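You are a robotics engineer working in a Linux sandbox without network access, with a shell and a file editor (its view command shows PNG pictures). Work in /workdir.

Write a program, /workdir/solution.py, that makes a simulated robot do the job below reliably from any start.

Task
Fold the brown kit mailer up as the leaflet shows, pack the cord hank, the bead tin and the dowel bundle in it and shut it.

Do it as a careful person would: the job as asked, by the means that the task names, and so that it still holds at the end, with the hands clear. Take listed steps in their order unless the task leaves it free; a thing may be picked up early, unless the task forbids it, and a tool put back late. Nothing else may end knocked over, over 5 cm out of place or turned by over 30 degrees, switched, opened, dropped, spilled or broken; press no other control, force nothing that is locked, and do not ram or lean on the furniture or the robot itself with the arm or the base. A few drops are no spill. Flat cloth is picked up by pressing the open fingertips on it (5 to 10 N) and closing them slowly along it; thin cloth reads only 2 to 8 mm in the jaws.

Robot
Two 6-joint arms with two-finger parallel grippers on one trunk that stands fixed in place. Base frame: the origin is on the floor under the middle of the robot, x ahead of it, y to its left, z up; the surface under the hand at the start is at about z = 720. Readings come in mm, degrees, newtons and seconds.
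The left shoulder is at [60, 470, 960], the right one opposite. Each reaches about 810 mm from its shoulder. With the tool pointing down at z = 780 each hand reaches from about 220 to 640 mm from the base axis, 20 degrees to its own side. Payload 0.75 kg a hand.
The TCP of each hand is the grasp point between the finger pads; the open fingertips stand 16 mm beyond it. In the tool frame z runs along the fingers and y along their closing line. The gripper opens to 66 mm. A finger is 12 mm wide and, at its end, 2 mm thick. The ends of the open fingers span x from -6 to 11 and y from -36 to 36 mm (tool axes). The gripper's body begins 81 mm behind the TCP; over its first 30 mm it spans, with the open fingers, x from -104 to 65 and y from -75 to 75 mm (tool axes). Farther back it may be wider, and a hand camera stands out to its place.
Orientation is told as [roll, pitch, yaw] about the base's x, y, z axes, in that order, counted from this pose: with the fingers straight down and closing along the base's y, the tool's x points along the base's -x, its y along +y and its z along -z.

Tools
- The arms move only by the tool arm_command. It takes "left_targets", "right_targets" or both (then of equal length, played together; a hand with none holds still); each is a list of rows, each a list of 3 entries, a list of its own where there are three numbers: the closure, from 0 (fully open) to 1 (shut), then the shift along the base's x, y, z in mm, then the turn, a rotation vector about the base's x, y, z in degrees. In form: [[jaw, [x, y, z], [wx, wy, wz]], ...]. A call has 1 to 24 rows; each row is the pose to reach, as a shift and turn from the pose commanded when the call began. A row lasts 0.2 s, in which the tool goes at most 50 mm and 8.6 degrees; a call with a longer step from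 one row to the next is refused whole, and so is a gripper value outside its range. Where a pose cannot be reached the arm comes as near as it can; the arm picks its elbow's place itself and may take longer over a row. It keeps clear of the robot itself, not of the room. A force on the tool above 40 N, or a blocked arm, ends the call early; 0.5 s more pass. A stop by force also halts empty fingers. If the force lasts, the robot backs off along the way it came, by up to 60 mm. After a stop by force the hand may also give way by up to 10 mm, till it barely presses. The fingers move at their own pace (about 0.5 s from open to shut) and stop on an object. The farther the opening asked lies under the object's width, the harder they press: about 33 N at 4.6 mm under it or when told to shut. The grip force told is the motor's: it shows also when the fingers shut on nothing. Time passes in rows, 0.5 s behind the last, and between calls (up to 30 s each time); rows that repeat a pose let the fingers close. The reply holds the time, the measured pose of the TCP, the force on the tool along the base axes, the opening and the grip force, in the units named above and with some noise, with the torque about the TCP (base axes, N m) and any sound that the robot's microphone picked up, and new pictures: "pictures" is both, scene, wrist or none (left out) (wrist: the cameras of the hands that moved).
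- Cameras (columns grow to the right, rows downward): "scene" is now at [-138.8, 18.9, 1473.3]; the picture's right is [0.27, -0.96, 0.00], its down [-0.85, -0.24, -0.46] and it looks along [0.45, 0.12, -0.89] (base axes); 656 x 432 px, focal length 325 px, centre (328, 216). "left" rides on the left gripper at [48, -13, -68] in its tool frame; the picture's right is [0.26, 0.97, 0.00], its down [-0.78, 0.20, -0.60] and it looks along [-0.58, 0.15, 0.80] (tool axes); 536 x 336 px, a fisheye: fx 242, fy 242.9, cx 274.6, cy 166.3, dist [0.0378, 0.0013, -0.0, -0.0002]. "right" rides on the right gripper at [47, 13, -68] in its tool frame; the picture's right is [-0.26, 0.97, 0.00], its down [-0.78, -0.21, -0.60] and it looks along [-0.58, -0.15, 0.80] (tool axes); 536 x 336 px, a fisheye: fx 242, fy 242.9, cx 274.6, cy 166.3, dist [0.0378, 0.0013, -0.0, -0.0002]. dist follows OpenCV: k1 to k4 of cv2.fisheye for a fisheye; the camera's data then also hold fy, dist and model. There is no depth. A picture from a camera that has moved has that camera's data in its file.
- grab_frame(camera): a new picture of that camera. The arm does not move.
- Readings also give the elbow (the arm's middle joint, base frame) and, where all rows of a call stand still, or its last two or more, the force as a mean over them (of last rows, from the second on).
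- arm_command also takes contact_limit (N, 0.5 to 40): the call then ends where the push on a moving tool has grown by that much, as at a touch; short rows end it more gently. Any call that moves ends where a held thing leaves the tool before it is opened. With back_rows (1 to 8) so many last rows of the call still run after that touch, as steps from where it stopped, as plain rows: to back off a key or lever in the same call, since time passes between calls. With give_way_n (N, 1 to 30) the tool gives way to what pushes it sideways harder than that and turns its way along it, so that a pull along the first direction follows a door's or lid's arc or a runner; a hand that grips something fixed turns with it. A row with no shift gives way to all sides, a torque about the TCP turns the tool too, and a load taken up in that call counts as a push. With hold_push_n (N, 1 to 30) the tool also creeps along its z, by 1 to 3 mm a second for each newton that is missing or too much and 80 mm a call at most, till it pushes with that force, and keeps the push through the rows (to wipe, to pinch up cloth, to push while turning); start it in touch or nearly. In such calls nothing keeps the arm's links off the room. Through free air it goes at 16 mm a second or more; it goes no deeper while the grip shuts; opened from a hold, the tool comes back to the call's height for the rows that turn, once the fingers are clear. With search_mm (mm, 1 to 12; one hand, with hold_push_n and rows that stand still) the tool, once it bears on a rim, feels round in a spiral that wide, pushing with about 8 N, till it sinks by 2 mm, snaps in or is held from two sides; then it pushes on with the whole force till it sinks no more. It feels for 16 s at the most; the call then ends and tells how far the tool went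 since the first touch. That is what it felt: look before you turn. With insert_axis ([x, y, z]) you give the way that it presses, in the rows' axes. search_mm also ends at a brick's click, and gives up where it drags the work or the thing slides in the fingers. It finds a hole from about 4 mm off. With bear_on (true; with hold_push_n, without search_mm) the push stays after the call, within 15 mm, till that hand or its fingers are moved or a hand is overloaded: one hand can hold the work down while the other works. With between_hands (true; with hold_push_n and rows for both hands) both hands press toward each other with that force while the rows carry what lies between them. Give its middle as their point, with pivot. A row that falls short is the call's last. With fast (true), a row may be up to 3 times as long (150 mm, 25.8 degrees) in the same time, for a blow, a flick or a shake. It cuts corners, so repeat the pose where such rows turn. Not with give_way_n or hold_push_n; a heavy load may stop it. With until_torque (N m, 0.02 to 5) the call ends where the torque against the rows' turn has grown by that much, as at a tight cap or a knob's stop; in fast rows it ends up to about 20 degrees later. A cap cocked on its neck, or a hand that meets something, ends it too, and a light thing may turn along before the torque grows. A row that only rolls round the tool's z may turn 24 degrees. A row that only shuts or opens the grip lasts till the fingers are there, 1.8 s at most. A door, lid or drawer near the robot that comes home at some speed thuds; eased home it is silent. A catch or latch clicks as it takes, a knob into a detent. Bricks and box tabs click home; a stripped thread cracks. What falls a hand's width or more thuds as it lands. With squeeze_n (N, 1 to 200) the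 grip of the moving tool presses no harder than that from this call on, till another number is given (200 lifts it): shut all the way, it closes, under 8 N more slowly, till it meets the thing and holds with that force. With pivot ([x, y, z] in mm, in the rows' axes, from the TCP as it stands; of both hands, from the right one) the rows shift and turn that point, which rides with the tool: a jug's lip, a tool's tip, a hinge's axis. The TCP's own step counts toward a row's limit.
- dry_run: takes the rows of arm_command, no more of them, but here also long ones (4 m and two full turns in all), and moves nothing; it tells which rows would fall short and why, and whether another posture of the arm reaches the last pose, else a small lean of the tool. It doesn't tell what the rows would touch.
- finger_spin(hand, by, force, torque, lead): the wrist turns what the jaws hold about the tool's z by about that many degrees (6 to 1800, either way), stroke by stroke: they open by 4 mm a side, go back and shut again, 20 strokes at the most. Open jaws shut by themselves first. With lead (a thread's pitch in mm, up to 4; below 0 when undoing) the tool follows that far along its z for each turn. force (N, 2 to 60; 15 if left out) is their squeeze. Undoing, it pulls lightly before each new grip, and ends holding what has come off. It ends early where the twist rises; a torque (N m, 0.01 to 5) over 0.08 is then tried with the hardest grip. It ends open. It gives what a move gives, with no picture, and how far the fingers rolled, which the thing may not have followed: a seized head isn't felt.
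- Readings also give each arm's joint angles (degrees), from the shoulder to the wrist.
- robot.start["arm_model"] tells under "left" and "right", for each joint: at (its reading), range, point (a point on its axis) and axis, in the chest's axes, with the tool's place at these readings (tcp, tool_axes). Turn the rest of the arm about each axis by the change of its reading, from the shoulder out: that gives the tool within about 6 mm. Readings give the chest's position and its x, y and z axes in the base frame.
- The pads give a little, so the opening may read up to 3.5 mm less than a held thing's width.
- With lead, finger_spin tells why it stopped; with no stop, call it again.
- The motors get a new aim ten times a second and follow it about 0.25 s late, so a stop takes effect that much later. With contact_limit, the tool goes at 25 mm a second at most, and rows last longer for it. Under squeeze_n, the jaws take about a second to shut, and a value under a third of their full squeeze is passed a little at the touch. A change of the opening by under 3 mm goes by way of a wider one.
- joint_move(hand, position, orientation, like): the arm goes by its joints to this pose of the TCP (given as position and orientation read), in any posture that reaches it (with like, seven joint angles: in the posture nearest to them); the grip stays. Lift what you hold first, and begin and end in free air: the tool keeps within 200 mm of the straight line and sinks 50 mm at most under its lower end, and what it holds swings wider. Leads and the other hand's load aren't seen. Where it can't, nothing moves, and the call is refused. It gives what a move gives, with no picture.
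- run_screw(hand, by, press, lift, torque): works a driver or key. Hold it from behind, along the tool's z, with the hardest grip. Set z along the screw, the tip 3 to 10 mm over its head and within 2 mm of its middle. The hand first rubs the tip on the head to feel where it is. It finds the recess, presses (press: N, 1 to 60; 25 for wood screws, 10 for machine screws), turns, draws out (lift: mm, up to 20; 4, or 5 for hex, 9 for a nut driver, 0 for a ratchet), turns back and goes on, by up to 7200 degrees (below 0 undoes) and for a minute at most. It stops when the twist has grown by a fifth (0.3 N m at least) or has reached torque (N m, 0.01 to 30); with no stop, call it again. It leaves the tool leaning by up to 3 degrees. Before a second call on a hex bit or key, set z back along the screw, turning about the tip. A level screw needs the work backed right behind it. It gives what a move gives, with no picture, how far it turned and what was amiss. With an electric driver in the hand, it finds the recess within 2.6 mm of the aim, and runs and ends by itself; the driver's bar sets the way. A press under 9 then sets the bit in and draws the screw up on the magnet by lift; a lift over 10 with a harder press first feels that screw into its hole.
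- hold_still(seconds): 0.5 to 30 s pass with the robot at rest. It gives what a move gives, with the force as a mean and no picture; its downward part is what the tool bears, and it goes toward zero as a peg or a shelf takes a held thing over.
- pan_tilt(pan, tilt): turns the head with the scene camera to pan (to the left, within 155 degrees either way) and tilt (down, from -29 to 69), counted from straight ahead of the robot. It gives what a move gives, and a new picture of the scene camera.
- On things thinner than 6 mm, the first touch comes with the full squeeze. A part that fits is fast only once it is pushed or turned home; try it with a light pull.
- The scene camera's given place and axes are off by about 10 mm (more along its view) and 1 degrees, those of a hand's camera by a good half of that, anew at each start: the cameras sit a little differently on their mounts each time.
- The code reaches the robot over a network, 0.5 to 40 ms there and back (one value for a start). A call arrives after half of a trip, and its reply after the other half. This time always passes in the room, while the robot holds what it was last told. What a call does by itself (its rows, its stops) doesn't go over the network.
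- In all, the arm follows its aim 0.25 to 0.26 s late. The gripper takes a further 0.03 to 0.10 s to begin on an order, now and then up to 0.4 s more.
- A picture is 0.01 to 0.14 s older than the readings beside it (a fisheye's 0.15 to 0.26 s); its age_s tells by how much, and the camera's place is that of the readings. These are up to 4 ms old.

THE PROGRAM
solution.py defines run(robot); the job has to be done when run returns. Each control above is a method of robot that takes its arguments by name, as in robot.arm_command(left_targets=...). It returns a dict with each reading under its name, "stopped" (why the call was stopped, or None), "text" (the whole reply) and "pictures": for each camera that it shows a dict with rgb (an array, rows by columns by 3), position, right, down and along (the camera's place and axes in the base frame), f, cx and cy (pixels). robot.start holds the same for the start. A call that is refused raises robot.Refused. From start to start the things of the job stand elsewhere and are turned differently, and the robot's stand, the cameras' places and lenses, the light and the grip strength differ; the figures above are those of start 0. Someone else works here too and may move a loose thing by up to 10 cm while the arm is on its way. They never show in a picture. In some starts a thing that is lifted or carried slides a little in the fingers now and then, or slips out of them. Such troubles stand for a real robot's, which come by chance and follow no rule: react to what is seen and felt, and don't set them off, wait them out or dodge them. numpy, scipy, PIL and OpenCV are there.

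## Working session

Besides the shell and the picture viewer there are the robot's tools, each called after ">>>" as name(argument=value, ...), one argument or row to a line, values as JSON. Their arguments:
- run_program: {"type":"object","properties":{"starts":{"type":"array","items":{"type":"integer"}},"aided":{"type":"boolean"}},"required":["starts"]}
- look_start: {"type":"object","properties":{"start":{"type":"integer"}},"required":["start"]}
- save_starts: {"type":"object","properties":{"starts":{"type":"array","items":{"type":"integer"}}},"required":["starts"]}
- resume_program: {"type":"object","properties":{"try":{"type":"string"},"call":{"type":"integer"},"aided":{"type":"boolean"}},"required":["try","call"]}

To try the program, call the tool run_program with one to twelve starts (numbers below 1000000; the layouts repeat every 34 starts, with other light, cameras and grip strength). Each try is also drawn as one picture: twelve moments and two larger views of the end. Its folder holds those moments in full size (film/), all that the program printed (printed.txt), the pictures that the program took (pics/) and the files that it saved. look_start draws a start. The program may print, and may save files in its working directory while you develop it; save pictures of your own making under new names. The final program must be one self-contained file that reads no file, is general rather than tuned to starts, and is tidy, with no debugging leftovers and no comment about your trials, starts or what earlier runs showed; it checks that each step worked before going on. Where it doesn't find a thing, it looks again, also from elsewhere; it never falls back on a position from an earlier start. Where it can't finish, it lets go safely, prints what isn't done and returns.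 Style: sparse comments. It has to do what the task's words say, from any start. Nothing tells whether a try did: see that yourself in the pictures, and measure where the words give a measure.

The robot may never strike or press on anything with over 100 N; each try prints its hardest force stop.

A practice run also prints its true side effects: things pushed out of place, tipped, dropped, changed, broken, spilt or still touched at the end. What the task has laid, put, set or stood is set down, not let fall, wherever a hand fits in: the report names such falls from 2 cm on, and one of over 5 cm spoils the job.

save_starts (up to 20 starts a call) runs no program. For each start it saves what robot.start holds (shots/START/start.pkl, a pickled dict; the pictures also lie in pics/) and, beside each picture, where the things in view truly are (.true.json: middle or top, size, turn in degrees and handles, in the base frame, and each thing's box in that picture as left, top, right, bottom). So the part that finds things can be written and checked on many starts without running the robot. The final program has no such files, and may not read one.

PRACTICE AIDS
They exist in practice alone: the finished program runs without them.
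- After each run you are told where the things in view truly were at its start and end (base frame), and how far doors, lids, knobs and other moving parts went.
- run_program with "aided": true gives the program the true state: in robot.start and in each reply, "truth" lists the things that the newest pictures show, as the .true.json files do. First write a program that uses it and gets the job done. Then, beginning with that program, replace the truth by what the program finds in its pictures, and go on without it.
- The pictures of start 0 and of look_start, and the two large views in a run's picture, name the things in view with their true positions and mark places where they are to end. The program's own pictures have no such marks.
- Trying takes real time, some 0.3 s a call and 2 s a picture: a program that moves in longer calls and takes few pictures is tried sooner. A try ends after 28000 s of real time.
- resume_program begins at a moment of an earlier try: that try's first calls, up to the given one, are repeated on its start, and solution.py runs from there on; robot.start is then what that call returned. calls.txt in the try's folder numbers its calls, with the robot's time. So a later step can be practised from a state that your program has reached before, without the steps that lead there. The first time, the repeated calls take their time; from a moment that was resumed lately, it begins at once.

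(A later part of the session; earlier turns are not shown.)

```bash
cd /workdir; ls; wc -l src/*.py; cat src/a_geom.py
```

```text
__pycache__
build.sh
dev
mk.py
old
pics
runs
shots
solution.py
src
start0
tmp
  271 src/a_geom.py
   85 src/b_view.py
  171 src/c_blank.py
   79 src/c_panels.py
  209 src/d_bench.py
  385 src/e_fold.py
  139 src/f_pack.py
  142 src/g_job.py
 1481 total
"""Folds a roll-end mailer, packs three things in it and shuts it. Lengths in mm, angles in degrees."""
import re
from collections import namedtuple

import cv2
import numpy as np
from scipy.optimize import least_squares
from scipy.spatial import cKDTree
from scipy.spatial.transform import Rotation

SIDE = {'left': 1, 'right': -1}
OTHER = {'left': 'right', 'right': 'left'}
DOWN = np.diag([-1., 1., -1.])
UP = np.array([0., 0., 1.])
TABLE = 720.
CARD = 2.8


class Trouble(Exception):
    pass


# ---------------------------------------------------------------- geometry

def vec(*a):
    return np.array(a, float)


def unit(v):
    v = np.asarray(v, float)
    return v / np.linalg.norm(v, axis=-1, keepdims=True)


def turn(w):
    return cv2.Rodrigues(np.radians(np.asarray(w, float)))[0]


def turn_of(R):
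    return Rotation.from_matrix(R).as_rotvec(degrees=True)


def rx(a):
    return turn([a, 0, 0])


def ry(a):
    return turn([0, a, 0])


def rz(a):
    return turn([0, 0, a])


def sin(a):
    return np.sin(np.radians(a))


def cos(a):
    return np.cos(np.radians(a))


def atan2(y, x):
    return np.degrees(np.arctan2(y, x))


def wrap(a, period=360):
    return (a + period / 2) % period - period / 2


# ---------------------------------------------------------------- arms

JOINT_LOW = vec(-175, -104, 2, -175, 8, -175)
JOINT_HIGH = vec(175, 70, 178, 175, 126, 175)
STIFFNESS = vec(1., 4.6, 4., .9, 3., .2)  # N m per degree
TIP = vec(3.5, 0, 15.6)

# A waypoint: the point between the fingertips, the tool's axes, the opening and a force to exert there.
Way = namedtuple('Way', 'p R jaw push', defaults=(None, np.zeros(3)))


def shoulder(hand):
    return vec(60, 470 * SIDE[hand], 960)


def forward(hand, q):
    s = SIDE[hand]
    R = rz(-s * q[0]) @ ry(q[1])
    p = shoulder(hand) + R @ vec(60, 0, 300)
    R = R @ ry(q[2])
    p = p + 300 * R[:, 2]
    R = R @ rz(-s * q[3]) @ ry(q[4]) @ rz(-s * q[5])
    return p + 200 * R[:, 2], R


def inverse(hand, p, R):
    s = SIDE[hand]
    w = p - 200 * R[:, 2] - shoulder(hand)
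    upper, flat, d = np.hypot(60, 300), np.hypot(w[0], w[1]), np.linalg.norm(w)
    heading, rise = atan2(w[1], w[0]), atan2(flat, w[2])
    q1 = rise - np.degrees(np.arccos(min(1, (upper ** 2 + d * d - 9e4) / (2 * upper * d)))) - 11.31
    fore = rise + np.degrees(np.arccos(min(1, (9e4 + d * d - upper ** 2) / (600 * d))))
    M = (rz(heading) @ ry(fore)).T @ R
    return vec(-s * heading, q1, fore - q1, -s * atan2(M[1, 2], M[0, 2]),
               np.degrees(np.arccos(np.clip(M[2, 2], -1, 1))), -s * atan2(M[2, 1], -M[2, 0]))


def slack(q):
    """How far the joints sag under the arm's weight, and how far friction holds them back."""
    elbow = sin(q[1] + q[2])
    load = .6 * sin(q[1] + 11) + .4 * elbow
    return vec(0, 1.55 * load, .15 + .23 * elbow, 0, 0, 0), vec(.12, .24 + .78 * load, .28 + .13 * elbow, .17, .16, .2)


def read_pose(reply, hand):
    R = Rotation.from_euler('xyz', reply[hand + '_orientation'], degrees=True).as_matrix() @ DOWN
    return np.array(reply[hand + '_position'], float), R


def camera_pose(picture):
    axes = np.array([picture['right'], picture['down'], picture['along']], float).T
    return np.array(picture['position'], float), Rotation.from_matrix(axes).as_matrix()


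def subdivide(last, waypoints, step, swing):
    """Rows of waypoints, one for each hand, no longer than step and swing."""
    rows = []
    for points in waypoints:
        points = [b._replace(jaw=a.jaw) if b.jaw is None else b for a, b in zip(last, points)]
        legs = [(a, b, turn_of(b.R @ a.R.T)) for a, b in zip(last, points)]
        n = int(np.ceil(max(max(np.linalg.norm(b.p - a.p) / step, np.linalg.norm(w) / swing, 1) for a, b, w in legs) - 1e-3))
        rows += [[Way(a.p + (b.p - a.p) * f, turn(w * f) @ a.R, a.jaw + (b.jaw - a.jaw) * f, a.push + (b.push - a.push) * f)
                  for a, b, w in legs] for f in np.arange(1, n + 1) / n]
        last = points
    return rows


class Arm:
    """One arm in true coordinates: undoes the joints' offsets, sag and friction."""

    def __init__(self, name, reply):
        self.name, self.side = name, SIDE[name]
        self.offset, self.mount = np.zeros(6), np.zeros(6)
        self.take(reply)
        self.start_afresh()
        self.jaw = self.gap
        (p, R), (camera_p, camera_R) = read_pose(reply, name), camera_pose(reply['pictures'][name])
        self.seat = R.T @ (camera_p - p), R.T @ camera_R

    def take(self, reply):
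        self.q = inverse(self.name, *read_pose(reply, self.name))
        self.gap = float(reply[self.name + '_finger_gap'])
        self.force = np.array(reply.get(self.name + '_mean force', reply[self.name + '_contact_force']), float)

    def at_ease(self):
        """The command that holds the arm where it is."""
        return forward(self.name, self.q - slack(self.q)[0])

    def start_afresh(self):
        self.sent, self.aim, self.strained = self.at_ease(), self.q.copy(), self.q.copy()
        self.lead, self.drift, self.push = np.zeros(6), np.zeros(3), np.zeros(3)

    def pose(self, q=None):
        """The point between the fingertips and the tool's axes."""
        p, R = forward(self.name, (self.q if q is None else q) + self.offset)
        return p + R @ TIP, R

    def joints(self, tip, R):
        return inverse(self.name, tip - R @ TIP, R) - self.offset

    def margin(self, tip, R):
        q = self.joints(tip, R)
        return min((q - JOINT_LOW).min(), (JOINT_HIGH - q).min())

    def jacobian(self, q):
        tip = self.pose(q)[0]
        return np.array([self.pose(q + step)[0] - tip for step in np.eye(6) * .01]) * 100

    def command(self, q, push):
        strained = q + (np.degrees(self.jacobian(q) @ push / 1000) / STIFFNESS if push.any() else 0)
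        self.lead = np.clip(self.lead + (strained - self.strained) / .12, -1, 1)
        self.aim, self.strained, self.push = q, strained, push
        sag, friction = slack(q)
        p, R = forward(self.name, strained - sag + friction * self.lead)
        return p + self.drift, R

    def miss(self):
        return self.pose(self.aim)[0] - self.pose()[0]

    def here(self):
        return Way(*self.pose(self.aim), self.jaw, self.push)

    def sweep(self, ways):
        """Joint by joint from pose to pose, so that the wrist unwinds the way that its range allows."""
        stops, path = [self.aim] + [self.joints(w.p, w.R) for w in ways], []
        for a, b, way in zip(stops, stops[1:], ways):
            n = int((np.abs(b - a) / (5, 5, 5, 7.5, 7.5, 7.5)).max()) + 1
            path += [Way(*self.pose(a + (b - a) * f), way.jaw) for f in np.arange(1, n + 1) / n]
        return path


class Hands:
    def __init__(self, robot):
        self.robot, self.reply, self.heard, self.carrying = robot, robot.start, '', None
        self.arms = {h: Arm(h, robot.start) for h in SIDE}

    def __getitem__(self, hand):
        return self.arms[hand]

    def take(self, reply):
        self.reply = reply
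        self.heard += ' '.join(line for line in reply['text'].split('\n') if line.startswith('heard'))
        for arm in self.arms.values():
            arm.take(reply)
        return reply

    def move(self, paths, step=38., swing=7., rest=0, free=0., pictures='none', **options):
        """paths: hand -> waypoints, as many for each hand. free: nothing is touched; this share of the miss is learnt."""
        arms = [self[h] for h in paths]
        dense = subdivide([a.here() for a in arms], zip(*paths.values()), step, swing)
        dense += [dense[-1]] * rest
        for i, arm in enumerate(arms):
            if min(arm.margin(*points[i][:2]) for points in dense) < min(0, arm.margin(*arm.here()[:2]) - 1):
                raise Trouble("a place is out of the %s hand's reach" % arm.name)
        rows = [[Way(*a.command(a.joints(w.p, w.R), w.push), w.jaw) for a, w in zip(arms, points)] for points in dense]
        self.send(arms, subdivide([Way(*a.sent, a.jaw) for a in arms], rows, 49.5, 8.5), pictures, options)
        for arm in arms if free else ():
            arm.drift = arm.drift + free * np.clip(arm.miss(), -5, 5)

    def send(self, arms, rows, pictures, options):
        while rows:
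            size = int(np.ceil(len(rows) / np.ceil(len(rows) / 24)))
            part = list(zip(*rows[:size]))
            targets = {a.name + '_targets': [[float(np.clip(1 - jaw / 66, 0, 1)), (p - a.sent[0]).tolist(),
                                              turn_of(R @ a.sent[1].T).tolist()] for p, R, jaw, _ in mine]
                       for a, mine in zip(arms, part)}
            reply = self.take(self.robot.arm_command(**targets, pictures='none' if rows[size:] else pictures, **options))
            for arm, mine in zip(arms, part):
                arm.sent, arm.jaw = mine[-1][:2], mine[-1][2]
            stop = reply['stopped'] or ''
            if 'left the tool' in stop and not self.carrying:
                # A flap slid off the fingers. The stop has eased both hands, so both take up their aims again.
                idle = [a for a in self.arms.values() if a not in arms]
                rows = rows[int(re.search(r'row (\d+)', stop)[1]):] or rows[-1:]
                rows, arms = [row + [Way(*a.sent, a.jaw) for a in idle] for row in rows], arms + idle
                for arm in arms:
                    arm.sent = arm.at_ease()
                rows = subdivide([Way(*a.sent, w.jaw) for a, w in zip(arms, rows[0])], rows, 49.5, 8.5)
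            elif stop or 'out of reach' in reply['text']:
                for arm in self.arms.values() if stop else arms:
                    arm.start_afresh()
                raise Trouble(stop or 'an arm fell short')
            else:
                rows = rows[size:]

    def go(self, hand, *waypoints, **options):
        self.move({hand: waypoints}, **options)

    def reach(self, hand, *waypoints):
        """Through free air, and on till the hand has come to rest on its aim."""
        self.go(hand, *waypoints, step=25, free=.7)
        arm = self[hand]
        for _ in range(2):
            if np.linalg.norm(arm.miss()) > 2.5:
                arm.strained = arm.joints(arm.pose()[0], arm.here().R)
                self.go(hand, arm.here(), free=.4)

    def wait(self, seconds):
        self.take(self.robot.hold_still(seconds=seconds))

    def look(self, camera):
        return View(self.robot.grab_frame(camera=camera)['pictures'][camera], self.arms.get(camera))
```

```bash
cd /workdir; cat src/c_panels.py src/d_bench.py
```

```text
# ---------------------------------------------------------------- the hinged panels

def mirrored(half):
    return half + [(x, -y) for x, y in half[::-1]]


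def panel_table():
    """name -> parent, a point of the crease, its axis and the outline, all as on the flat blank."""
    table = {
        'base': (None, (0, 0), (1, 0), mirrored([(-54, 93), (54, 93)])),
        'front': ('base', (-54, 0), (0, 1), mirrored([(-54, 90), (-111, 90)])),
        'back': ('base', (54, 0), (0, -1), mirrored([(54, 90), (112, 90)])),
        'lid': ('back', (112, 0), (0, -1), mirrored([(112, 82), (216.7, 82)])),
        'tuck': ('lid', (216.7, 0), (0, -1), mirrored([(216.7, 79), (250, 79), (259, 76), (266, 69), (269, 58)]))}
    for hand, s in SIDE.items():
        for name, parent, y, outline in (
                ('front ear', 'front', 90, [(-57, 90), (-61, 139), (-93, 139), (-108, 114), (-109, 90)]),
                ('back ear', 'back', 90, [(57, 90), (61, 139), (93, 139), (108, 114), (109, 90)]),
                ('outer', 'base', 93.2, [(-55, 93.2), (-55, 151.2), (55, 151.2), (55, 93.2)]),
                ('top', hand + ' outer', 151.2, [(-51, 151.2), (-51, 158.1), (51, 158.1), (51, 151.2)]),
                ('inner', hand + ' top', 158.1, [(-51, 158.1), (-48, 213), (48, 213), (51, 158.1)]),
                ('wing', 'lid', 82, [(114, 82), (116, 94), (122, 105), (135, 116), (159, 132), (192, 132), (211, 82)])):
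            table[hand + ' ' + name] = (parent, (0, s * y), (s, 0), [(x, s * y) for x, y in outline])
    return {name: (parent, vec(*at, CARD / 2), vec(*axis, 0), np.c_[outline, np.full(len(outline), CARD / 2)])
            for name, (parent, at, axis, outline) in table.items()}


PANELS = panel_table()


def folded(angles):
    """name -> shift and turn that take a panel from the flat blank to its place."""
    places = {None: (np.zeros(3), np.eye(3))}
    for name, (parent, at, axis, _) in PANELS.items():
        p, R = places[parent]
        bend = turn(axis * angles.get(name, 0.))
        places[name] = p + R @ (at - bend @ at), R @ bend
    del places[None]
    return places


# ---------------------------------------------------------------- room for the hands

def block(low, high, spacing=9.):
    """Points that fill the space between two sections (z, x from, x to, y from, y to)."""
    points = []
    for z, x0, x1, y0, y1 in np.linspace(low, high, int(abs(high[0] - low[0]) / spacing) + 2):
        xs, ys = (np.linspace(a, b, int(abs(b - a) / spacing) + 2) for a, b in ((x0, x1), (y0, y1)))
        points += [(x, y, z) for x in xs for y in ys]
    return np.array(points)


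SIZES = {'bead tin': (44, 44, 20), 'cord hank': (84, 41, 20), 'dowel bundle': (110, 25, 17)}
FINGER = [(15.6, -1.2, 8.3, -.4, 1.1), (-30, -17, 19, 3.6, 17.3), (-55, -24, 31, 4, 26), (-81, -24, 25, 4, 28)]
FINGER_POINTS = np.vstack([block(a, b) for a, b in zip(FINGER, FINGER[1:])])
BODY_POINTS = np.vstack([block((-81, -30, 22, -75, 75), (-111, -30, 22, -75, 75), 12),
                         block((-95, -104, 0, -26, 26), (-142, -104, 0, -26, 26), 12),
                         block((-64, 40, 66, -30, 30), (-95, 20, 66, -30, 30), 12),
                         block((-111, -36, 36, -36, 36), (-235, -36, 36, -36, 36), 20)])


def hand_points(way, load=None):
    """load: the size of a thing between the fingers."""
    finger = FINGER_POINTS + (0, (load[1] if load else way.jaw) / 2, 0)
    points = [finger, finger * (1, -1, 1), BODY_POINTS]
    if load:
        section = -load[0] / 2, load[0] / 2, -load[1] / 2, load[1] / 2
        points.append(TIP + block((-16, *section), (5, *section)))
    return way.p + (np.vstack(points) - TIP) @ way.R.T


def card_points(box, angles):
    points = []
    for name, (p, R) in folded(angles).items():
        (x0, y0, z), (x1, y1, _) = PANELS[name][3].min(0), PANELS[name][3].max(0)
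        points.append(p + np.unique(block((z, x0, x1, y0, y1), (z, x0, x1, y0, y1), 7), axis=0) @ R.T)
    return box(np.vstack(points))


# ---------------------------------------------------------------- getting about

OUT = vec(0, 1, 0)
DECK, TRUNK = (168., 880.), 132.  # the robot itself: front edge and top of its deck, front of its trunk


def attitude(side, lean=0., pitch=0., roll=0.):
    """Tool axes in the box frame. lean: fingers toward the box's middle; pitch: fingers toward the lid."""
    return rx(-side * lean) @ ry(-pitch) @ rz(-side * roll) @ DOWN


def shifted(way, by, jaw=None):
    return Way(way.p + by, way.R, way.jaw if jaw is None else jaw)


class Bench:
    """The two hands, what is known of the mailer and the things, and ways to move among them."""

    def __init__(self, robot):
        self.robot, self.hands = robot, Hands(robot)
        self.box, self.angles, self.places = None, dict.fromkeys(PANELS, 0.), {}
        self.far, self.scene_pose, self.pin = 600., None, None

    def pose(self, hand, at, lean=0., pitch=0., roll=0., jaw=0., push=(0, 0, 0), finger=None):
        """A waypoint from box coordinates whose y counts toward that hand's side.
        finger: a direction; the fingertip that lies that way goes to the place, not the point between them."""
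        flip = vec(1, SIDE[hand], 1)
        at, R = flip * at, attitude(SIDE[hand], lean, pitch, roll)
        if finger is not None:
            at = at - R[:, 1] * np.sign(R[:, 1] @ (flip * finger)) * jaw / 2
        return Way(self.box(at), self.box.R @ R, jaw, self.box.R @ (flip * push))

    def tip(self, hand, finger=None):
        """Where the hand is, in the terms of pose."""
        arm, flip = self.hands[hand], vec(1, SIDE[hand], 1)
        p, R = arm.pose()
        if finger is not None:
            p = p + R[:, 1] * np.sign(R[:, 1] @ self.box.R @ (flip * finger)) * arm.jaw / 2
        return self.box.local(p) * flip

    def station(self, hand):
        return self.pose(hand, (-75, 143, 177), 35, 0, 30, 66)

    def obstacles(self, hand, *others):
        ways = [self.hands[OTHER[hand]].here(), *others]
        return cKDTree(np.vstack([card_points(self.box, self.angles)] + [hand_points(w) for w in ways]))

    def room(self, ways, obstacles, floor=0., load=None):
        """How near the hand comes to the obstacles, the robot, the floor and what stands behind the work."""
        points = np.vstack([hand_points(w, load) for w in ways])
        x, z = points[:, 0], points[:, 2]
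        robot = np.minimum(np.hypot(np.maximum(x - DECK[0], 0), np.maximum(z - DECK[1], 0)), x - TRUNK) - 8
        return min(obstacles.query(points, distance_upper_bound=30)[0].min(), robot.min(), 30,
                   z.min() - TABLE - floor, (self.far + 15 + .7 * (z - TABLE) - x).min())

    def route(self, hand, goal, others):
        arm = self.hands[hand]
        if arm.margin(goal.p, goal.R) < 0:
            raise Trouble("a place is out of the %s hand's reach" % hand)
        here, obstacles = arm.here(), self.obstacles(hand, *others)
        load = SIZES.get(self.hands.carrying) if arm.jaw < 1 else None

        def room(ways):
            return self.room(ways, obstacles, 15, load)

        def raised(way, by):
            return shifted(way, by * unit(UP - way.R[:, 2]), way.jaw)

        aside = Way(*self.pose(hand, (-30, 250, 170), 15)[:2], goal.jaw)
        wanted, best = min(16, room([here]) - 1, room([goal]) - 1), (-np.inf, None)
        for vias in ([], [raised(here, 50)], [raised(goal, 50)], [raised(here, 70), raised(goal, 70)],
                     [raised(here, 50), aside._replace(R=here.R), aside._replace(R=goal.R), raised(goal, 50)],
                     [raised(here, 70), aside, raised(goal, 70)]):
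            if all(arm.margin(w.p, w.R) > 1 for w in vias):
                path = arm.sweep(vias + [goal])
                best = max(best, (room(path), path), key=lambda option: option[0])
                if best[0] >= wanted:
                    break
        return best[1]

    def travel(self, goals, **options):
        paths = {h: self.route(h, w, [v for k, v in goals.items() if k != h]) for h, w in goals.items()}
        n = max(map(len, paths.values()))
        self.hands.move({h: p + p[-1:] * (n - len(p)) for h, p in paths.items()}, step=48, swing=8.4, free=.3, **options)

    def hold(self, hand, at, lean, pitch=0., roll=0., force=15., high=32., also=None):
        """Pins the card to the table with the shut fingertips. also: where the other hand goes meanwhile."""
        def over(z, push=0.):
            return self.pose(hand, (*at, z), lean, pitch, roll, push=(0, 0, -push))
        self.travel({hand: over(high), **({OTHER[hand]: also} if also else {})})
        self.hands.go(hand, over(10), free=.6)
        self.hands.go(hand, over(3), over(3, force), step=4)
        self.pin = hand, self.hands[hand].pose()[0]

    def press_card(self, goal):
        """Sets both hands on the card, at spots that they can still reach with the mailer at the goal."""
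        hands, spots = self.hands, {}
        choices = [(0, 165), (30, 135)] + ([(85, 112), (170, 105)] if self.angles['back'] < 10 else [])
        for h in SIDE:
            def ease(spot):
                ways = [Way(box(spot[0], spot[1] * SIDE[h], 3), box.R @ DOWN, 0) for box in (self.box, goal)]
                return min(min(hands[h].margin(w.p, w.R), (w.p[0] - 255) / 2, 8) for w in ways) + spot[1] / 100
            spots[h] = max(choices, key=ease)

        def over(h, z, force=0.):
            return self.pose(h, (*spots[h], z), push=-force * UP)

        self.travel({h: over(h, 45) for h in SIDE})
        hands.move({h: [over(h, 14)] for h in SIDE}, free=.6)
        hands.move({h: [over(h, 4), over(h, 4, 4)] for h in SIDE}, step=4)
        for _ in range(2):
            hands.move({h: [over(h, self.tip(h)[2], 7)] for h in SIDE})

    def leave_card(self):
        ends = {h: Way(*self.hands[h].pose(), 0) for h in SIDE}
        self.hands.move({h: [w._replace(push=-7 * UP), w, shifted(w, 30 * UP)] for h, w in ends.items()}, step=12)

    def follow(self):
        """The pinning fingertips stick to the card, so they tell how far it has slid."""
        hand, was = self.pin
        self.pin = hand, self.hands[hand].pose()[0]
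        self.box = Frame(*(self.box.origin + self.pin[1] - was)[:2], self.box.yaw)

    def unpin(self, by=(0, 20, 30)):
        (hand, _), self.pin = self.pin, None
        self.lift(hand, by)

    def lift(self, hand, by, jaw=None):
        way = shifted(self.hands[hand].here(), 0)
        self.hands.go(hand, way, shifted(way, self.box.R @ (vec(1, SIDE[hand], 1) * by), jaw), step=20)

    def withdraw(self):
        """Lets go of everything and draws the hands back along their fingers, the pinning hand last."""
        order = sorted(SIDE, key=lambda hand: bool(self.pin) and self.pin[0] == hand)
        self.hands.carrying = self.pin = None
        for hand in order:
            arm = self.hands[hand]
            way = Way(*arm.pose(), min(66, arm.gap + 22) if arm.gap > 1.5 else 0)
            for back in (70 * unit(.4 * UP - way.R[:, 2]), 50 * UP + 20 * self.box.R[:, 0], 20 * UP):
                try:
                    self.hands.go(hand, way, way, shifted(way, back), step=20, squeeze_n=33)
                    break
                except Trouble:
                    way = Way(*arm.pose(), way.jaw)

    # ------------------------------------------------------------ looking

    def look_down(self):
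        view = self.hands.look('scene')
        view.p, view.R = self.scene_pose
        return view

    def views(self, goals):
        self.travel(goals, rest=1, pictures='wrist')
        return [View(self.hands.reply['pictures'][h], self.hands[h]) for h in goals]

    def observe(self, *changed, hands=SIDE):
        """Finds the mailer anew, and the angles of the panels that may have changed."""
        views = self.views({h: self.station(h) for h in hands}) + [self.look_down()]
        self.box, self.angles = self.fit(views, changed)

    def find_blank(self):
        self.hands.move({h: [Way(vec(330, 330 * SIDE[h], 950), DOWN, 66)] for h in SIDE}, free=.6)
        for pan, tilt in ((0, 58), (15, 64), (-15, 52), (0, 68)):
            view = View(self.hands.take(self.robot.pan_tilt(pan=pan, tilt=tilt))['pictures']['scene'])
            score, self.box, _ = search_blank(view, (330, 0), 280, np.arange(-60, 61, 3))
            if score > .4:
                return view
        raise Trouble('the flat mailer is not to be seen')

    def calibrate(self):
        """The blank serves as the pattern for setting both arms and all cameras in one frame."""
        scene, views, matches = self.find_blank(), {h: [] for h in SIDE}, []
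        for at, *angles in (((0, 130, 150), 30, -10, 0), ((-10, 125, 90), 50, 0, 0), ((40, 130, 120), 15, 0, 90),
                            ((100, 120, 130), 20, 10, 120), ((10, 170, 70), 25, 20, 70), ((-20, 110, 110), 10, -15, 30),
                            ((-30, 143, 177), 35, 0, 30)):
            goals = {}
            for h in SIDE:
                for out in range(0, 200, 15):
                    tip, R = self.pose(h, at, *angles)[:2]
                    way = Way(tip + out * unit(vec(-.3, SIDE[h], 0)), R, 66)
                    way.p[0] += max(0, DECK[0] + 15 - hand_points(way)[:, 0].min())
                    if self.hands[h].margin(way.p, R) > 6:
                        goals[h] = way
                        break
            try:
                seen = self.views(goals) if goals else ()
            except Trouble:
                continue
            for view in seen:
                views[view.arm.name].append(view)
                matches.append((view, match_blank(view, self.box)))
        matches = [m for m in matches if m[1]]
        if min(sum(view.arm.name == h for view, _ in matches) for h in SIDE) < 3:
            raise Trouble("the hands' cameras do not make out the blank")
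        seen, fingers = self.box, [match_fingers(views[h]) for h in SIDE]
        self.box, misses = solve_calibration(self.hands, seen, matches, fingers)
        if np.sort(misses)[-2] > 4:
            raise Trouble('the pictures of the blank do not agree')
        self.press_card(self.box)
        touches = [(h, self.hands[h].q) for h in SIDE]
        self.leave_card()
        self.box = solve_calibration(self.hands, seen, matches, fingers, touches)[0]
        back = self.box.R @ seen.R.T
        self.scene_pose = fit_camera(scene, self.box, (self.box.origin + back @ (scene.p - seen.origin), back @ scene.R), (5, 3, 3))[0]
        self.far = max(580, self.box(np.c_[OUTLINE, OUTLINE[:, 0] * 0])[:, 0].max())
        return [view.replaced() for h in SIDE for view in views[h]]
```

```bash
cd /workdir; cat src/e_fold.py
```

```text
# ---------------------------------------------------------------- folding
# A crease keeps a little over half of the angle that it was bent to, so flaps are bent well past square.

class Folder(Bench):
    def drag(self, goal):
        """Slides the mailer over the table with both hands pressed on it. Leaning fingers would jam."""
        hands, start = self.hands, self.box
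        self.press_card(goal)
        at, aim = {h: self.tip(h) for h in SIDE}, goal.values()
        marks = np.array([start.local(hands[h].pose()[0]) for h in SIDE])
        for _ in range(3):
            self.box = Frame(*aim)
            try:
                hands.move({h: [self.pose(h, at[h], push=-7 * UP)] for h in SIDE}, step=8, swing=3)
            finally:
                now = np.array([hands[h].pose()[0] for h in SIDE])
                yaw = atan2(*(now[0] - now[1])[1::-1]) - atan2(*(marks[0] - marks[1])[1::-1])
                self.box = Frame(*(now.mean(0) - rz(yaw) @ marks.mean(0))[:2], yaw)
            miss = goal.values() - self.box.values()
            if np.abs(miss * (1, 1, 2)).max() < 5:
                break
            aim = aim + .8 * miss
        self.leave_card()

    def carry(self, goal):
        """Slides the box by its front wall."""
        hand = 'left' if self.box.y > 0 else 'right'
        self.grip_front(hand)
        way, swing = self.hands[hand].here(), goal.R @ self.box.R.T
        self.hands.go(hand, Way(goal(self.box.local(way.p)), swing @ way.R), step=12, swing=3)
        self.box = goal
        self.leave_front(hand)

    def pry_start(self, hand, x, rim):
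        return self.pose(hand, (x, rim + 10, 42), 6, jaw=56, finger=OUT)

    def pry(self, hand, x, crease, length, top, force):
        """Catches the rim of a flap that lies flat and lifts it, pressing toward its crease."""
        def finger(r, z, push=(0, 0, 0)):
            return self.pose(hand, (x, crease + r, z), 6, jaw=56, push=push, finger=OUT)

        def where():
            return self.tip(hand, OUT) - (0, crease, 0)

        def arc(a, lift, down=0.):
            # The arm is stiffest along itself, so the push leans that way.
            out, up = OUT * cos(a) + UP * sin(a), UP * cos(a) - OUT * sin(a)
            return finger(radius * cos(a), ground + radius * sin(a), lift * up - force * (out - (.3, 0, 0)) - down * UP)

        self.hands.reach(hand, self.pry_start(hand, x, crease + length), finger(length + 10, 9))
        self.hands.go(hand, finger(length + 10, 0), finger(length + 10, 0, -5 * UP), step=4)
        radius, ground = length - 1, where()[2]
        if ground > 5:
            raise Trouble('the %s fingertip did not get down to the table' % hand)
        for _ in range(2):
            self.hands.go(hand, arc(0, 0, 3.5), step=3)
            x, radius, ground = where()
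        if abs(radius - length) > 7:
            raise Trouble("the %s hand missed a flap's rim" % hand)
        angle, lift, first = 0., 2., [arc(0, 0)]
        for _ in range(12):
            by = min(18, top + 3 - angle)
            self.hands.go(hand, *first, *[arc(angle + by * f / 3, lift) for f in (1, 2, 3)], step=30)
            _, r, z = where() - ground * UP
            if np.hypot(r, z) < radius - 5 - angle / 4:
                raise Trouble('a flap slid off the %s fingertip' % hand)
            angle, lift, first = atan2(z, r), np.clip(lift + .08 * (angle + by - atan2(z, r)) - .4, 0, 5), []
            if angle > top - 4:
                break
        self.lift(hand, (0, 14, 8))

    def pinch(self, hand, panel, at, angles, toward, jaw=0., push=(0, 0, 0), back=0., way_up=-1):
        """The fingertips on either face of a panel, at a point of the flat blank, pointing nearest to toward."""
        flip = vec(1, SIDE[hand], 1)
        p, R = folded(angles)[panel]
        y, z = R[:, 2] * SIDE[hand] * way_up, flip * toward
        z = unit(z - (z @ y) * y)
        return Way(self.box(p + R @ (flip * (*at, CARD / 2)) - back * z), self.box.R @ np.c_[np.cross(y, z), y, z],
                   jaw, self.box.R @ (flip * push))

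    def behind_lid(self, hand, b, y=75., gap=3., radius=102., force=0.):
        """One finger behind the lid; the other, in front of it, ends in the notch between wing and ear."""
        lean, roll = (np.interp(b, (0, 30, 60, 90, 110, 130, 145, 157), values) for values in
                      ((57, 57, 51, 45, 45, 35, 23, 15), (-180, -145, -114, -90, -50, -20, -5, -5)))
        normal = vec(sin(b), 0, -cos(b))
        return self.pose(hand, vec(54 + radius * cos(b), y, radius * sin(b)) + gap * normal, lean, 0, roll, 60,
                         -force * normal, normal + 1e-3 * OUT)

    def lift_lid(self):
        """Gets a finger under a wing and brings lid and back wall half up."""
        hand, other, go = 'right', 'left', self.hands.go

        def beside(y, z):
            return self.pose(hand, (174, y, z), 57, 0, -180, 60, finger=OUT)

        if self.angles['right wing'] < 10 and self.angles['back'] < 5:
            self.hold(other, (165, 40), 35, force=16, also=self.pry_start(hand, 174, 132))
            self.pry(hand, 174, 82, 50, 36, 9.5)
            self.angles['right wing'] = 18
            self.unpin((0, 10, 30))
        self.hold(other, (-5, 20), 25, 5, -90, 17, also=beside(152, 45))
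        self.hands.reach(hand, beside(148, 16), beside(143, 6))
        go(hand, beside(128, 3), beside(114, 3), step=5)
        go(hand, *[self.behind_lid(hand, b, np.interp(b, (2, 18), (110, 75)), 0, np.interp(b, (10, 45), (120, 105)))
                   for b in (5, 10, 18, 30, 45, 60, 70, 80)], step=12)
        self.hands.wait(2)
        go(hand, *[self.behind_lid(hand, b) for b in (60, 45, 35)], self.behind_lid(hand, 35, 165, 10), step=20)
        self.angles.update(back=34, lid=8)
        self.unpin((0, 15, 28))

    def raise_back(self):
        hand, other, start, go = 'right', 'left', self.angles['back'], self.hands.go
        wing = self.angles['right wing']

        def pinched(bend, jaw=0., back=0.):
            return self.pinch(hand, 'right wing', (168, 104), dict(self.angles, **{'right wing': bend}), (0, -.85, -.5), jaw, back=back, way_up=1)

        def pushed(b, force=0., gap=2.):
            return self.behind_lid(hand, b, 73, gap, np.interp(b, (45, 85), (102, 82)), force * b / 150)

        self.hold(other, (-5, 155), 35, 0, -180, 20, also=self.behind_lid(hand, start, 175, 20))
        go(hand, pushed(start, gap=20), free=.4)
        go(hand, *[pushed(b, 3) for b in (*np.arange(start, 110, 15), 110, 120, 130, 140, 147)], step=15)
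        self.hands.wait(30)
        go(hand, *map(pushed, (140, 130, 120, 110, 100, 90, 82)), pushed(82, gap=10), step=25)
        self.angles['back'] = 84
        self.follow()
        if wing > 10:
            # Left bent, the wing would stand in the side wall's way.
            go(hand, pinched(wing, 50), free=.4)
            go(hand, pinched(wing), pinched(wing), pinched(-wing), rest=5, squeeze_n=33)
            go(hand, pinched(0), pinched(0, 40), pinched(0, 40), pinched(0, 40, 70))
            self.angles['right wing'] = 3
        else:
            go(hand, self.behind_lid(hand, 82, 170, 10))
        self.unpin()

    def lift_front(self):
        """Gets a finger under a front ear and brings the front wall half up by it."""
        hand, other, go = 'right', 'left', self.hands.go
        ear = hand + ' front ear'

        def pinched(b, jaw=0., back=0., force=0., bend=None):
            angles = {'front': b, ear: np.interp(b, (10, 80), (42, 30)) if bend is None else bend}
            return self.pinch(hand, ear, (-88, 112), angles, (0, -.65, -.75), jaw, force * vec(sin(b), 0, cos(b)), back)

        def beside(y, z, lean=56., jaw=56.):
            return self.pose(hand, (-88, y, z), lean, 0, 0, jaw, finger=OUT)

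        flat = self.angles[ear] < 10 and self.angles['front'] < 8
        self.hold(other, (-22, 20), 40, 5, -180, 17, also=self.pry_start(hand, -77, 139) if flat else beside(160, 45))
        if flat:
            self.pry(hand, -77, 90, 49, 45, 7)
            self.follow()
        self.hands.reach(hand, beside(155, 35), beside(152, 10), beside(146, 4))
        go(hand, beside(120, 4), beside(118, 5, 48, 30), pinched(0, 30), pinched(0), step=8, rest=3, squeeze_n=25)
        if self.hands[hand].gap < 1:
            raise Trouble('the fingers missed the front ear')
        go(hand, *[pinched(b, force=4 * min(1, b / 15)) for b in (8, 15, 22, 35, 50, 65, 80, 95)], step=10)
        self.hands.wait(3)
        go(hand, pinched(70), pinched(45, bend=20), pinched(45, 30, bend=20), pinched(45, 30, 45, bend=20), step=20)
        self.angles.update({'front': 38, ear: 20})
        self.unpin((0, 15, 28))

    def before_front(self, hand, b, y, force=0., gap=3.):
        at = vec(-54 - 46 * cos(b) - gap * sin(b), y, CARD / 2 + 46 * sin(b) - gap * cos(b))
        return self.pose(hand, at, 22, np.interp(b, (70, 130), (4, 14)), -90, push=force * b / 150 * vec(sin(b), 0, cos(b)))

    def raise_front(self):
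        hand, other, start = 'right', 'left', self.angles['front']
        entry = self.pose(hand, (-54 - 57 * cos(start) - 16, -40, max(10, 38 * sin(start) - 8)), 22, 4, -90)
        self.hold(other, (16, 120), 40, 5, -180, 20, also=shifted(entry, 50 * UP))
        self.hands.reach(hand, entry)
        self.hands.go(hand, *[self.before_front(hand, b, -40, 4) for b in (*np.arange(start + 12, 136, 15), 145)], step=12)
        self.hands.wait(30)
        self.hands.go(hand, *[self.before_front(hand, b, -40) for b in (135, 120, 105, 90, 75)], step=25)
        self.angles['front'] = 86
        self.lift(hand, (-5, 0, 45))
        self.unpin()

    def square_walls(self, hand):
        """A wall stays a few degrees toward where it was last pushed. Leaning out, its ears would stop the side walls."""
        go = self.hands.go
        self.pin_base(OTHER[hand], self.behind_lid(hand, 76, 175, 18))
        go(hand, self.behind_lid(hand, 76, 73, 18, 82), free=.4)
        go(hand, *[self.behind_lid(hand, b, 73, 2, 82, force) for b, force in ((80, 0), (93, 1))], step=8, rest=4)
        go(hand, self.behind_lid(hand, 78, 73, 14, 82), self.behind_lid(hand, 78, 175, 14), step=25)
        self.travel({hand: shifted(self.before_front(hand, 78, 55, 0, 14), 45 * UP)})
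        self.hands.reach(hand, self.before_front(hand, 78, 55, 0, 14))
        go(hand, self.before_front(hand, 92, 55, 2), step=6, rest=4)
        go(hand, self.before_front(hand, 78, 55, 0, 10), shifted(self.before_front(hand, 78, 55, 0, 14), 45 * UP), step=20)
        self.angles.update(front=87, back=85)
        self.unpin((0, 10, 85))

    def pin_base(self, hand, also):
        self.hold(hand, (0, 38), 15, 10, 180, 18, 90, also)

    def turn_ears(self, hand, walls):
        """The finger pushes low and far out; higher up it would bend the wall and jam the ear on the table."""
        for wall in walls:
            (s, pitch), name = (1, 12) if wall == 'back' else (-1, 0), '%s %s ear' % (hand, wall)

            def pushed(e, force=1.5):
                r, z = np.interp(e, (30, 110), (41, 38)), np.interp(e, (0, 72, 135), (15, 22, 13)) if force else 15
                at = s * (54 - r * sin(e) + 3 * cos(e)), 90 + r * cos(e) + 3 * sin(e), z
                return self.pose(hand, at, 50, pitch, -180, push=force * vec(-s * cos(e), -sin(e), min(0, 2 * cos(e))))

            def beside(x, y, z):
                return self.pose(hand, (s * x, y, z), 50, pitch, -180)

            if wall == walls[0]:
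                self.pin_base(OTHER[hand], beside(82, 175, 40))
            start = min(self.angles[name], 0)
            self.hands.reach(hand, beside(82, 175, 40), pushed(start - 30, 0))
            self.hands.go(hand, *map(pushed, (start, 18, 36, 54, 72)), step=12)
            if np.linalg.norm(self.hands[hand].miss()) > 16:
                raise Trouble('the %s is stuck' % name)
            self.hands.go(hand, *map(pushed, (90, 108, 122, 137 + 4 * s)), step=15)
            self.hands.wait(10)
            self.hands.go(hand, *[pushed(e, 0) for e in (115, 90, 65)], beside(15, 170, 45), step=25)
            self.angles[name] = 84
            self.follow()
        self.unpin((0, 10, 85))

    def pry_side(self, hand):
        self.pin_base(OTHER[hand], self.pry_start(hand, 0, 213))
        self.pry(hand, 0, 155, 58, 62, 9.5)
        self.angles[hand + ' inner'] = 20
        self.unpin((0, 10, 85))

    def crease_side(self, hand):
        """Gets a finger under the side wall's rim, stands the wall up and bends its inner half over."""
        go = self.hands.go

        def beside(y, z):
            return self.pose(hand, (0, y, z), 57, jaw=60, finger=OUT)

        def under(outer, bend, force=2.):
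            a = outer + bend
            at = 93.2 + 58 * cos(outer) + 46 * cos(a) + 2 * sin(a), CARD / 2 + 58 * sin(outer) + 46 * sin(a) - 2 * cos(a)
            return self.pose(hand, (0, *at), 57, jaw=60, push=force * vec(0, -sin(a), cos(a)), finger=OUT)

        self.pin_base(OTHER[hand], beside(232, 45))
        self.hands.reach(hand, beside(228, 14), beside(222, 5))
        go(hand, beside(205, 4), beside(194, 5), step=8, squeeze_n=35)
        go(hand, *[under(*a) for a in ((0, 20), (15, 22), (30, 24), (45, 27), (60, 32))], step=12)
        self.follow()
        go(hand, *[under(*a) for a in ((72, 40), (80, 55), (84, 75), (86, 92), (86, 108))], step=10)
        self.hands.wait(2)
        go(hand, *[under(*a, 0) for a in ((80, 85), (65, 65), (45, 45), (30, 35))], step=20)
        self.angles.update({hand + ' outer': 48, hand + ' top': 10, hand + ' inner': 48})
        self.unpin((0, 10, 85))

    def roll_over(self, hand):
        """One hand holds the wall upright and bears on its ridge, the other rolls the inner wall down."""
        other, go = OTHER[hand], self.hands.go

        def astride(y, z, jaw, inward=0., down=0.):
            return self.pose(hand, (0, y, z), 58, 0, 0, jaw, (0, -inward, -down), OUT)

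        def upright(b):
            return astride(93.2 + 46 * cos(b) + 1.4 * sin(b), 1.4 + 46 * sin(b), 60, 2.5 * sin(b), -2.5 * cos(b))

        def sweep(a, force=0., gap=2.5):
            at = -6, -(86.5 - 40 * cos(a) - gap * sin(a)), 62 - 40 * sin(a) + gap * cos(a)
            return self.pose(other, at, 36, 8, 170, push=force * vec(0, -sin(a), -cos(a)))

        self.pin_base(other, astride(180, 50, 60))
        self.hands.reach(hand, astride(165, 34, 60), astride(140, 26, 60))
        go(hand, *map(upright, (50, 65, 80, 89)), step=10, squeeze_n=35)
        self.follow()
        go(hand, astride(94.6, 50, 30, 2), astride(94.6, 48, 21, 2), astride(94.6, 46, 20, 2, 6), astride(94.6, 45, 20, 2, 11), step=4)
        self.follow()
        self.unpin((0, 0, 50))
        self.hands.heard = ''
        go(other, sweep(-10, 0, 45), sweep(-10, 0, 22), free=.5)
        go(other, *[sweep(a, 3) for a in (-10, 10, 30, 50, 65, 78)], sweep(88, 5), step=8)
        for down in (17, 22, 26):
            if 'click' not in self.hands.heard:
                go(hand, astride(94.6, 44, 20, 1, down), step=4, rest=2)
        self.angles.update({hand + ' outer': 90, hand + ' top': 82, hand + ' inner': 98})
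        go(other, sweep(88), sweep(88, 0, 25), shifted(sweep(88, 0, 50), 75 * UP))
        go(hand, astride(96, 48, 20), astride(98, 48, 60), astride(125, 40, 60), astride(165, 36, 60), astride(185, 55, 60), step=20)

    def roll_side(self, hand):
        outer, bend = self.angles[hand + ' outer'], self.angles[hand + ' top'] + self.angles[hand + ' inner']
        (self.roll_over if outer > 25 and bend > 42 else self.crease_side if outer + bend > 12 else self.pry_side)(hand)

    def seat_side(self, hand):
        def above(z, down=0.):
            return self.pose(hand, (0, 87, z), 8, 22, push=(0, 0, -down))
        self.travel({hand: above(95)})
        self.hands.reach(hand, above(72))
        self.hands.go(hand, above(63, 8), above(63, 15), above(63, 21), step=3, rest=4)
        self.hands.go(hand, above(62), above(90))

    def grip_front(self, hand):
        def astride(y, z, jaw):
            return self.pose(hand, (-54 - z * cos(self.angles['front']), y, z), 28, 4, -90, jaw)
        self.travel({hand: astride(10, 100, 30)})
        self.hands.reach(hand, astride(-10, 72, 30))
        self.hands.reach(hand, astride(-25, 39, 30))
        self.hands.go(hand, astride(-25, 39, 0), rest=3, squeeze_n=33)
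        if not 1 < self.hands[hand].gap < 7:
            raise Trouble('the fingers missed the front wall')

    def steady(self, hand):
        """Holds the box down by its front wall, and looks where that has put it."""
        self.grip_front(hand)
        self.hands.go(hand, self.hands[hand].here()._replace(push=-15 * UP))
        self.observe(hands=[OTHER[hand]])

    def leave_front(self, hand):
        way = shifted(self.hands[hand].here(), 0)
        self.hands.go(hand, way, way._replace(jaw=26), rest=2)
        self.hands.go(hand, shifted(way, -65 * way.R[:, 2], 26))

    def fold_tuck(self, hand):
        def pinched(t, jaw=0., back=0.):
            angles = dict(self.angles, tuck=t)
            toward = -cos(21) * OUT - sin(21) * folded(angles)['tuck'][1][:, 0]
            return self.pinch(hand, 'tuck', (247, 62), angles, toward, jaw, back=back, way_up=1)

        start = self.angles['tuck']
        self.travel({hand: pinched(start, 44, 90)})
        self.hands.reach(hand, pinched(start, 44, 30))
        self.hands.reach(hand, pinched(start, 44))
        self.hands.go(hand, pinched(start), rest=3, squeeze_n=33)
        if not 1 < self.hands[hand].gap < 7:
            raise Trouble('the fingers missed the tuck flap')
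        self.hands.go(hand, *map(pinched, (*np.arange(start + 15, 130, 15), 138)))
        self.hands.wait(2)
        self.hands.go(hand, *map(pinched, (120, 105, 90, 78)), pinched(78, 30), rest=2)
        self.hands.go(hand, pinched(78, 30, 70))
        self.angles['tuck'] = 74

    def fold_wing(self, hand, top):
        name, flip = hand + ' wing', vec(1, SIDE[hand], 1)

        def pushed(e, force=2., reach=39., gap=2.):
            p, R = folded(dict(self.angles, **{name: e}))[name]
            at = flip * (p + R @ (flip * (164, 82 + reach, -gap)))
            at[0] -= force * cos(e) * (11 if e < 90 else 3)
            return self.pose(hand, at, 65, 0, 180, push=force * R[:, 2] * flip)

        start = self.angles[name] * (self.angles[name] > 45)
        self.travel({hand: pushed(0, 0, 120, 25) if not start else pushed(start, 0, 39, 70)})
        self.hands.reach(hand, pushed(start, 0, 39, 22))
        self.hands.go(hand, *[pushed(e) for e in (0, 20, 45, 65, 90, 110, 125, 138, top) if e >= start], step=15)
        self.hands.wait(3)
        self.hands.go(hand, *[pushed(e, 0) for e in (125, 100, 75)], pushed(75, 0, 38, 60), step=25)
        self.angles[name] = 93

    def shut(self, hand):
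        """Takes lid and tuck flap between the fingers like a roof, steers the flap behind the front wall, presses."""
        flip, go = vec(1, SIDE[hand], 1), self.hands.go

        def roof(slope, tuck, back=90., wider=0.):
            half = (180 - tuck) / 2
            ridge = vec(54 + 58 * cos(back) - 104.7 * cos(slope), 55, CARD / 2 + 58 * sin(back) + 104.7 * sin(slope))
            middle = vec(cos(slope + half), 0, -sin(slope + half))
            y, z = -SIDE[hand] * vec(sin(slope + half), 0, cos(slope + half)), flip * (cos(60) * middle - sin(60) * OUT)
            return Way(self.box(flip * (ridge + 30 * cos(half) * middle)), self.box.R @ np.c_[np.cross(y, z), y, z],
                       60 * sin(half) + 3.5 + wider)

        def pressed(slope, roll, jaw, force=0.):
            R = roof(55 - roll, 110).R
            p = self.box(flip * (54 - 74 * cos(slope) + 1.4 * sin(slope), 55, 60 + 74 * sin(slope) + 1.4 * cos(slope)))
            return Way(p - R[:, 1] * np.sign(R[:, 1] @ self.box.R[:, 0]) * jaw / 2, R, jaw, -force * UP)

        slope = 180 - self.angles['back'] - self.angles['lid']
        way = roof(slope, min(75, self.angles['tuck']), self.angles['back'], 14)
        self.travel({hand: shifted(way, -90 * way.R[:, 2])})
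        self.hands.reach(hand, shifted(way, -35 * way.R[:, 2]))
        go(hand, way)
        for to, tuck in ((slope - 7, 105), (70, 108), (55, 108), (42, 110), (32, 110), (20, 110)):
            if to < slope:
                go(hand, roof(to, tuck), step=10)
        go(hand, pressed(19, 25, 50, 1), pressed(16, 10, 64, 2), step=8)
        go(hand, pressed(8, 0, 64, 3), pressed(0, 0, 64, 5), step=8)
        go(hand, pressed(0, 0, 64, 12), rest=8)
        self.angles.update(lid=90, tuck=89, back=90)
        go(hand, pressed(0, 0, 64), pressed(25, 0, 64), step=10)
```

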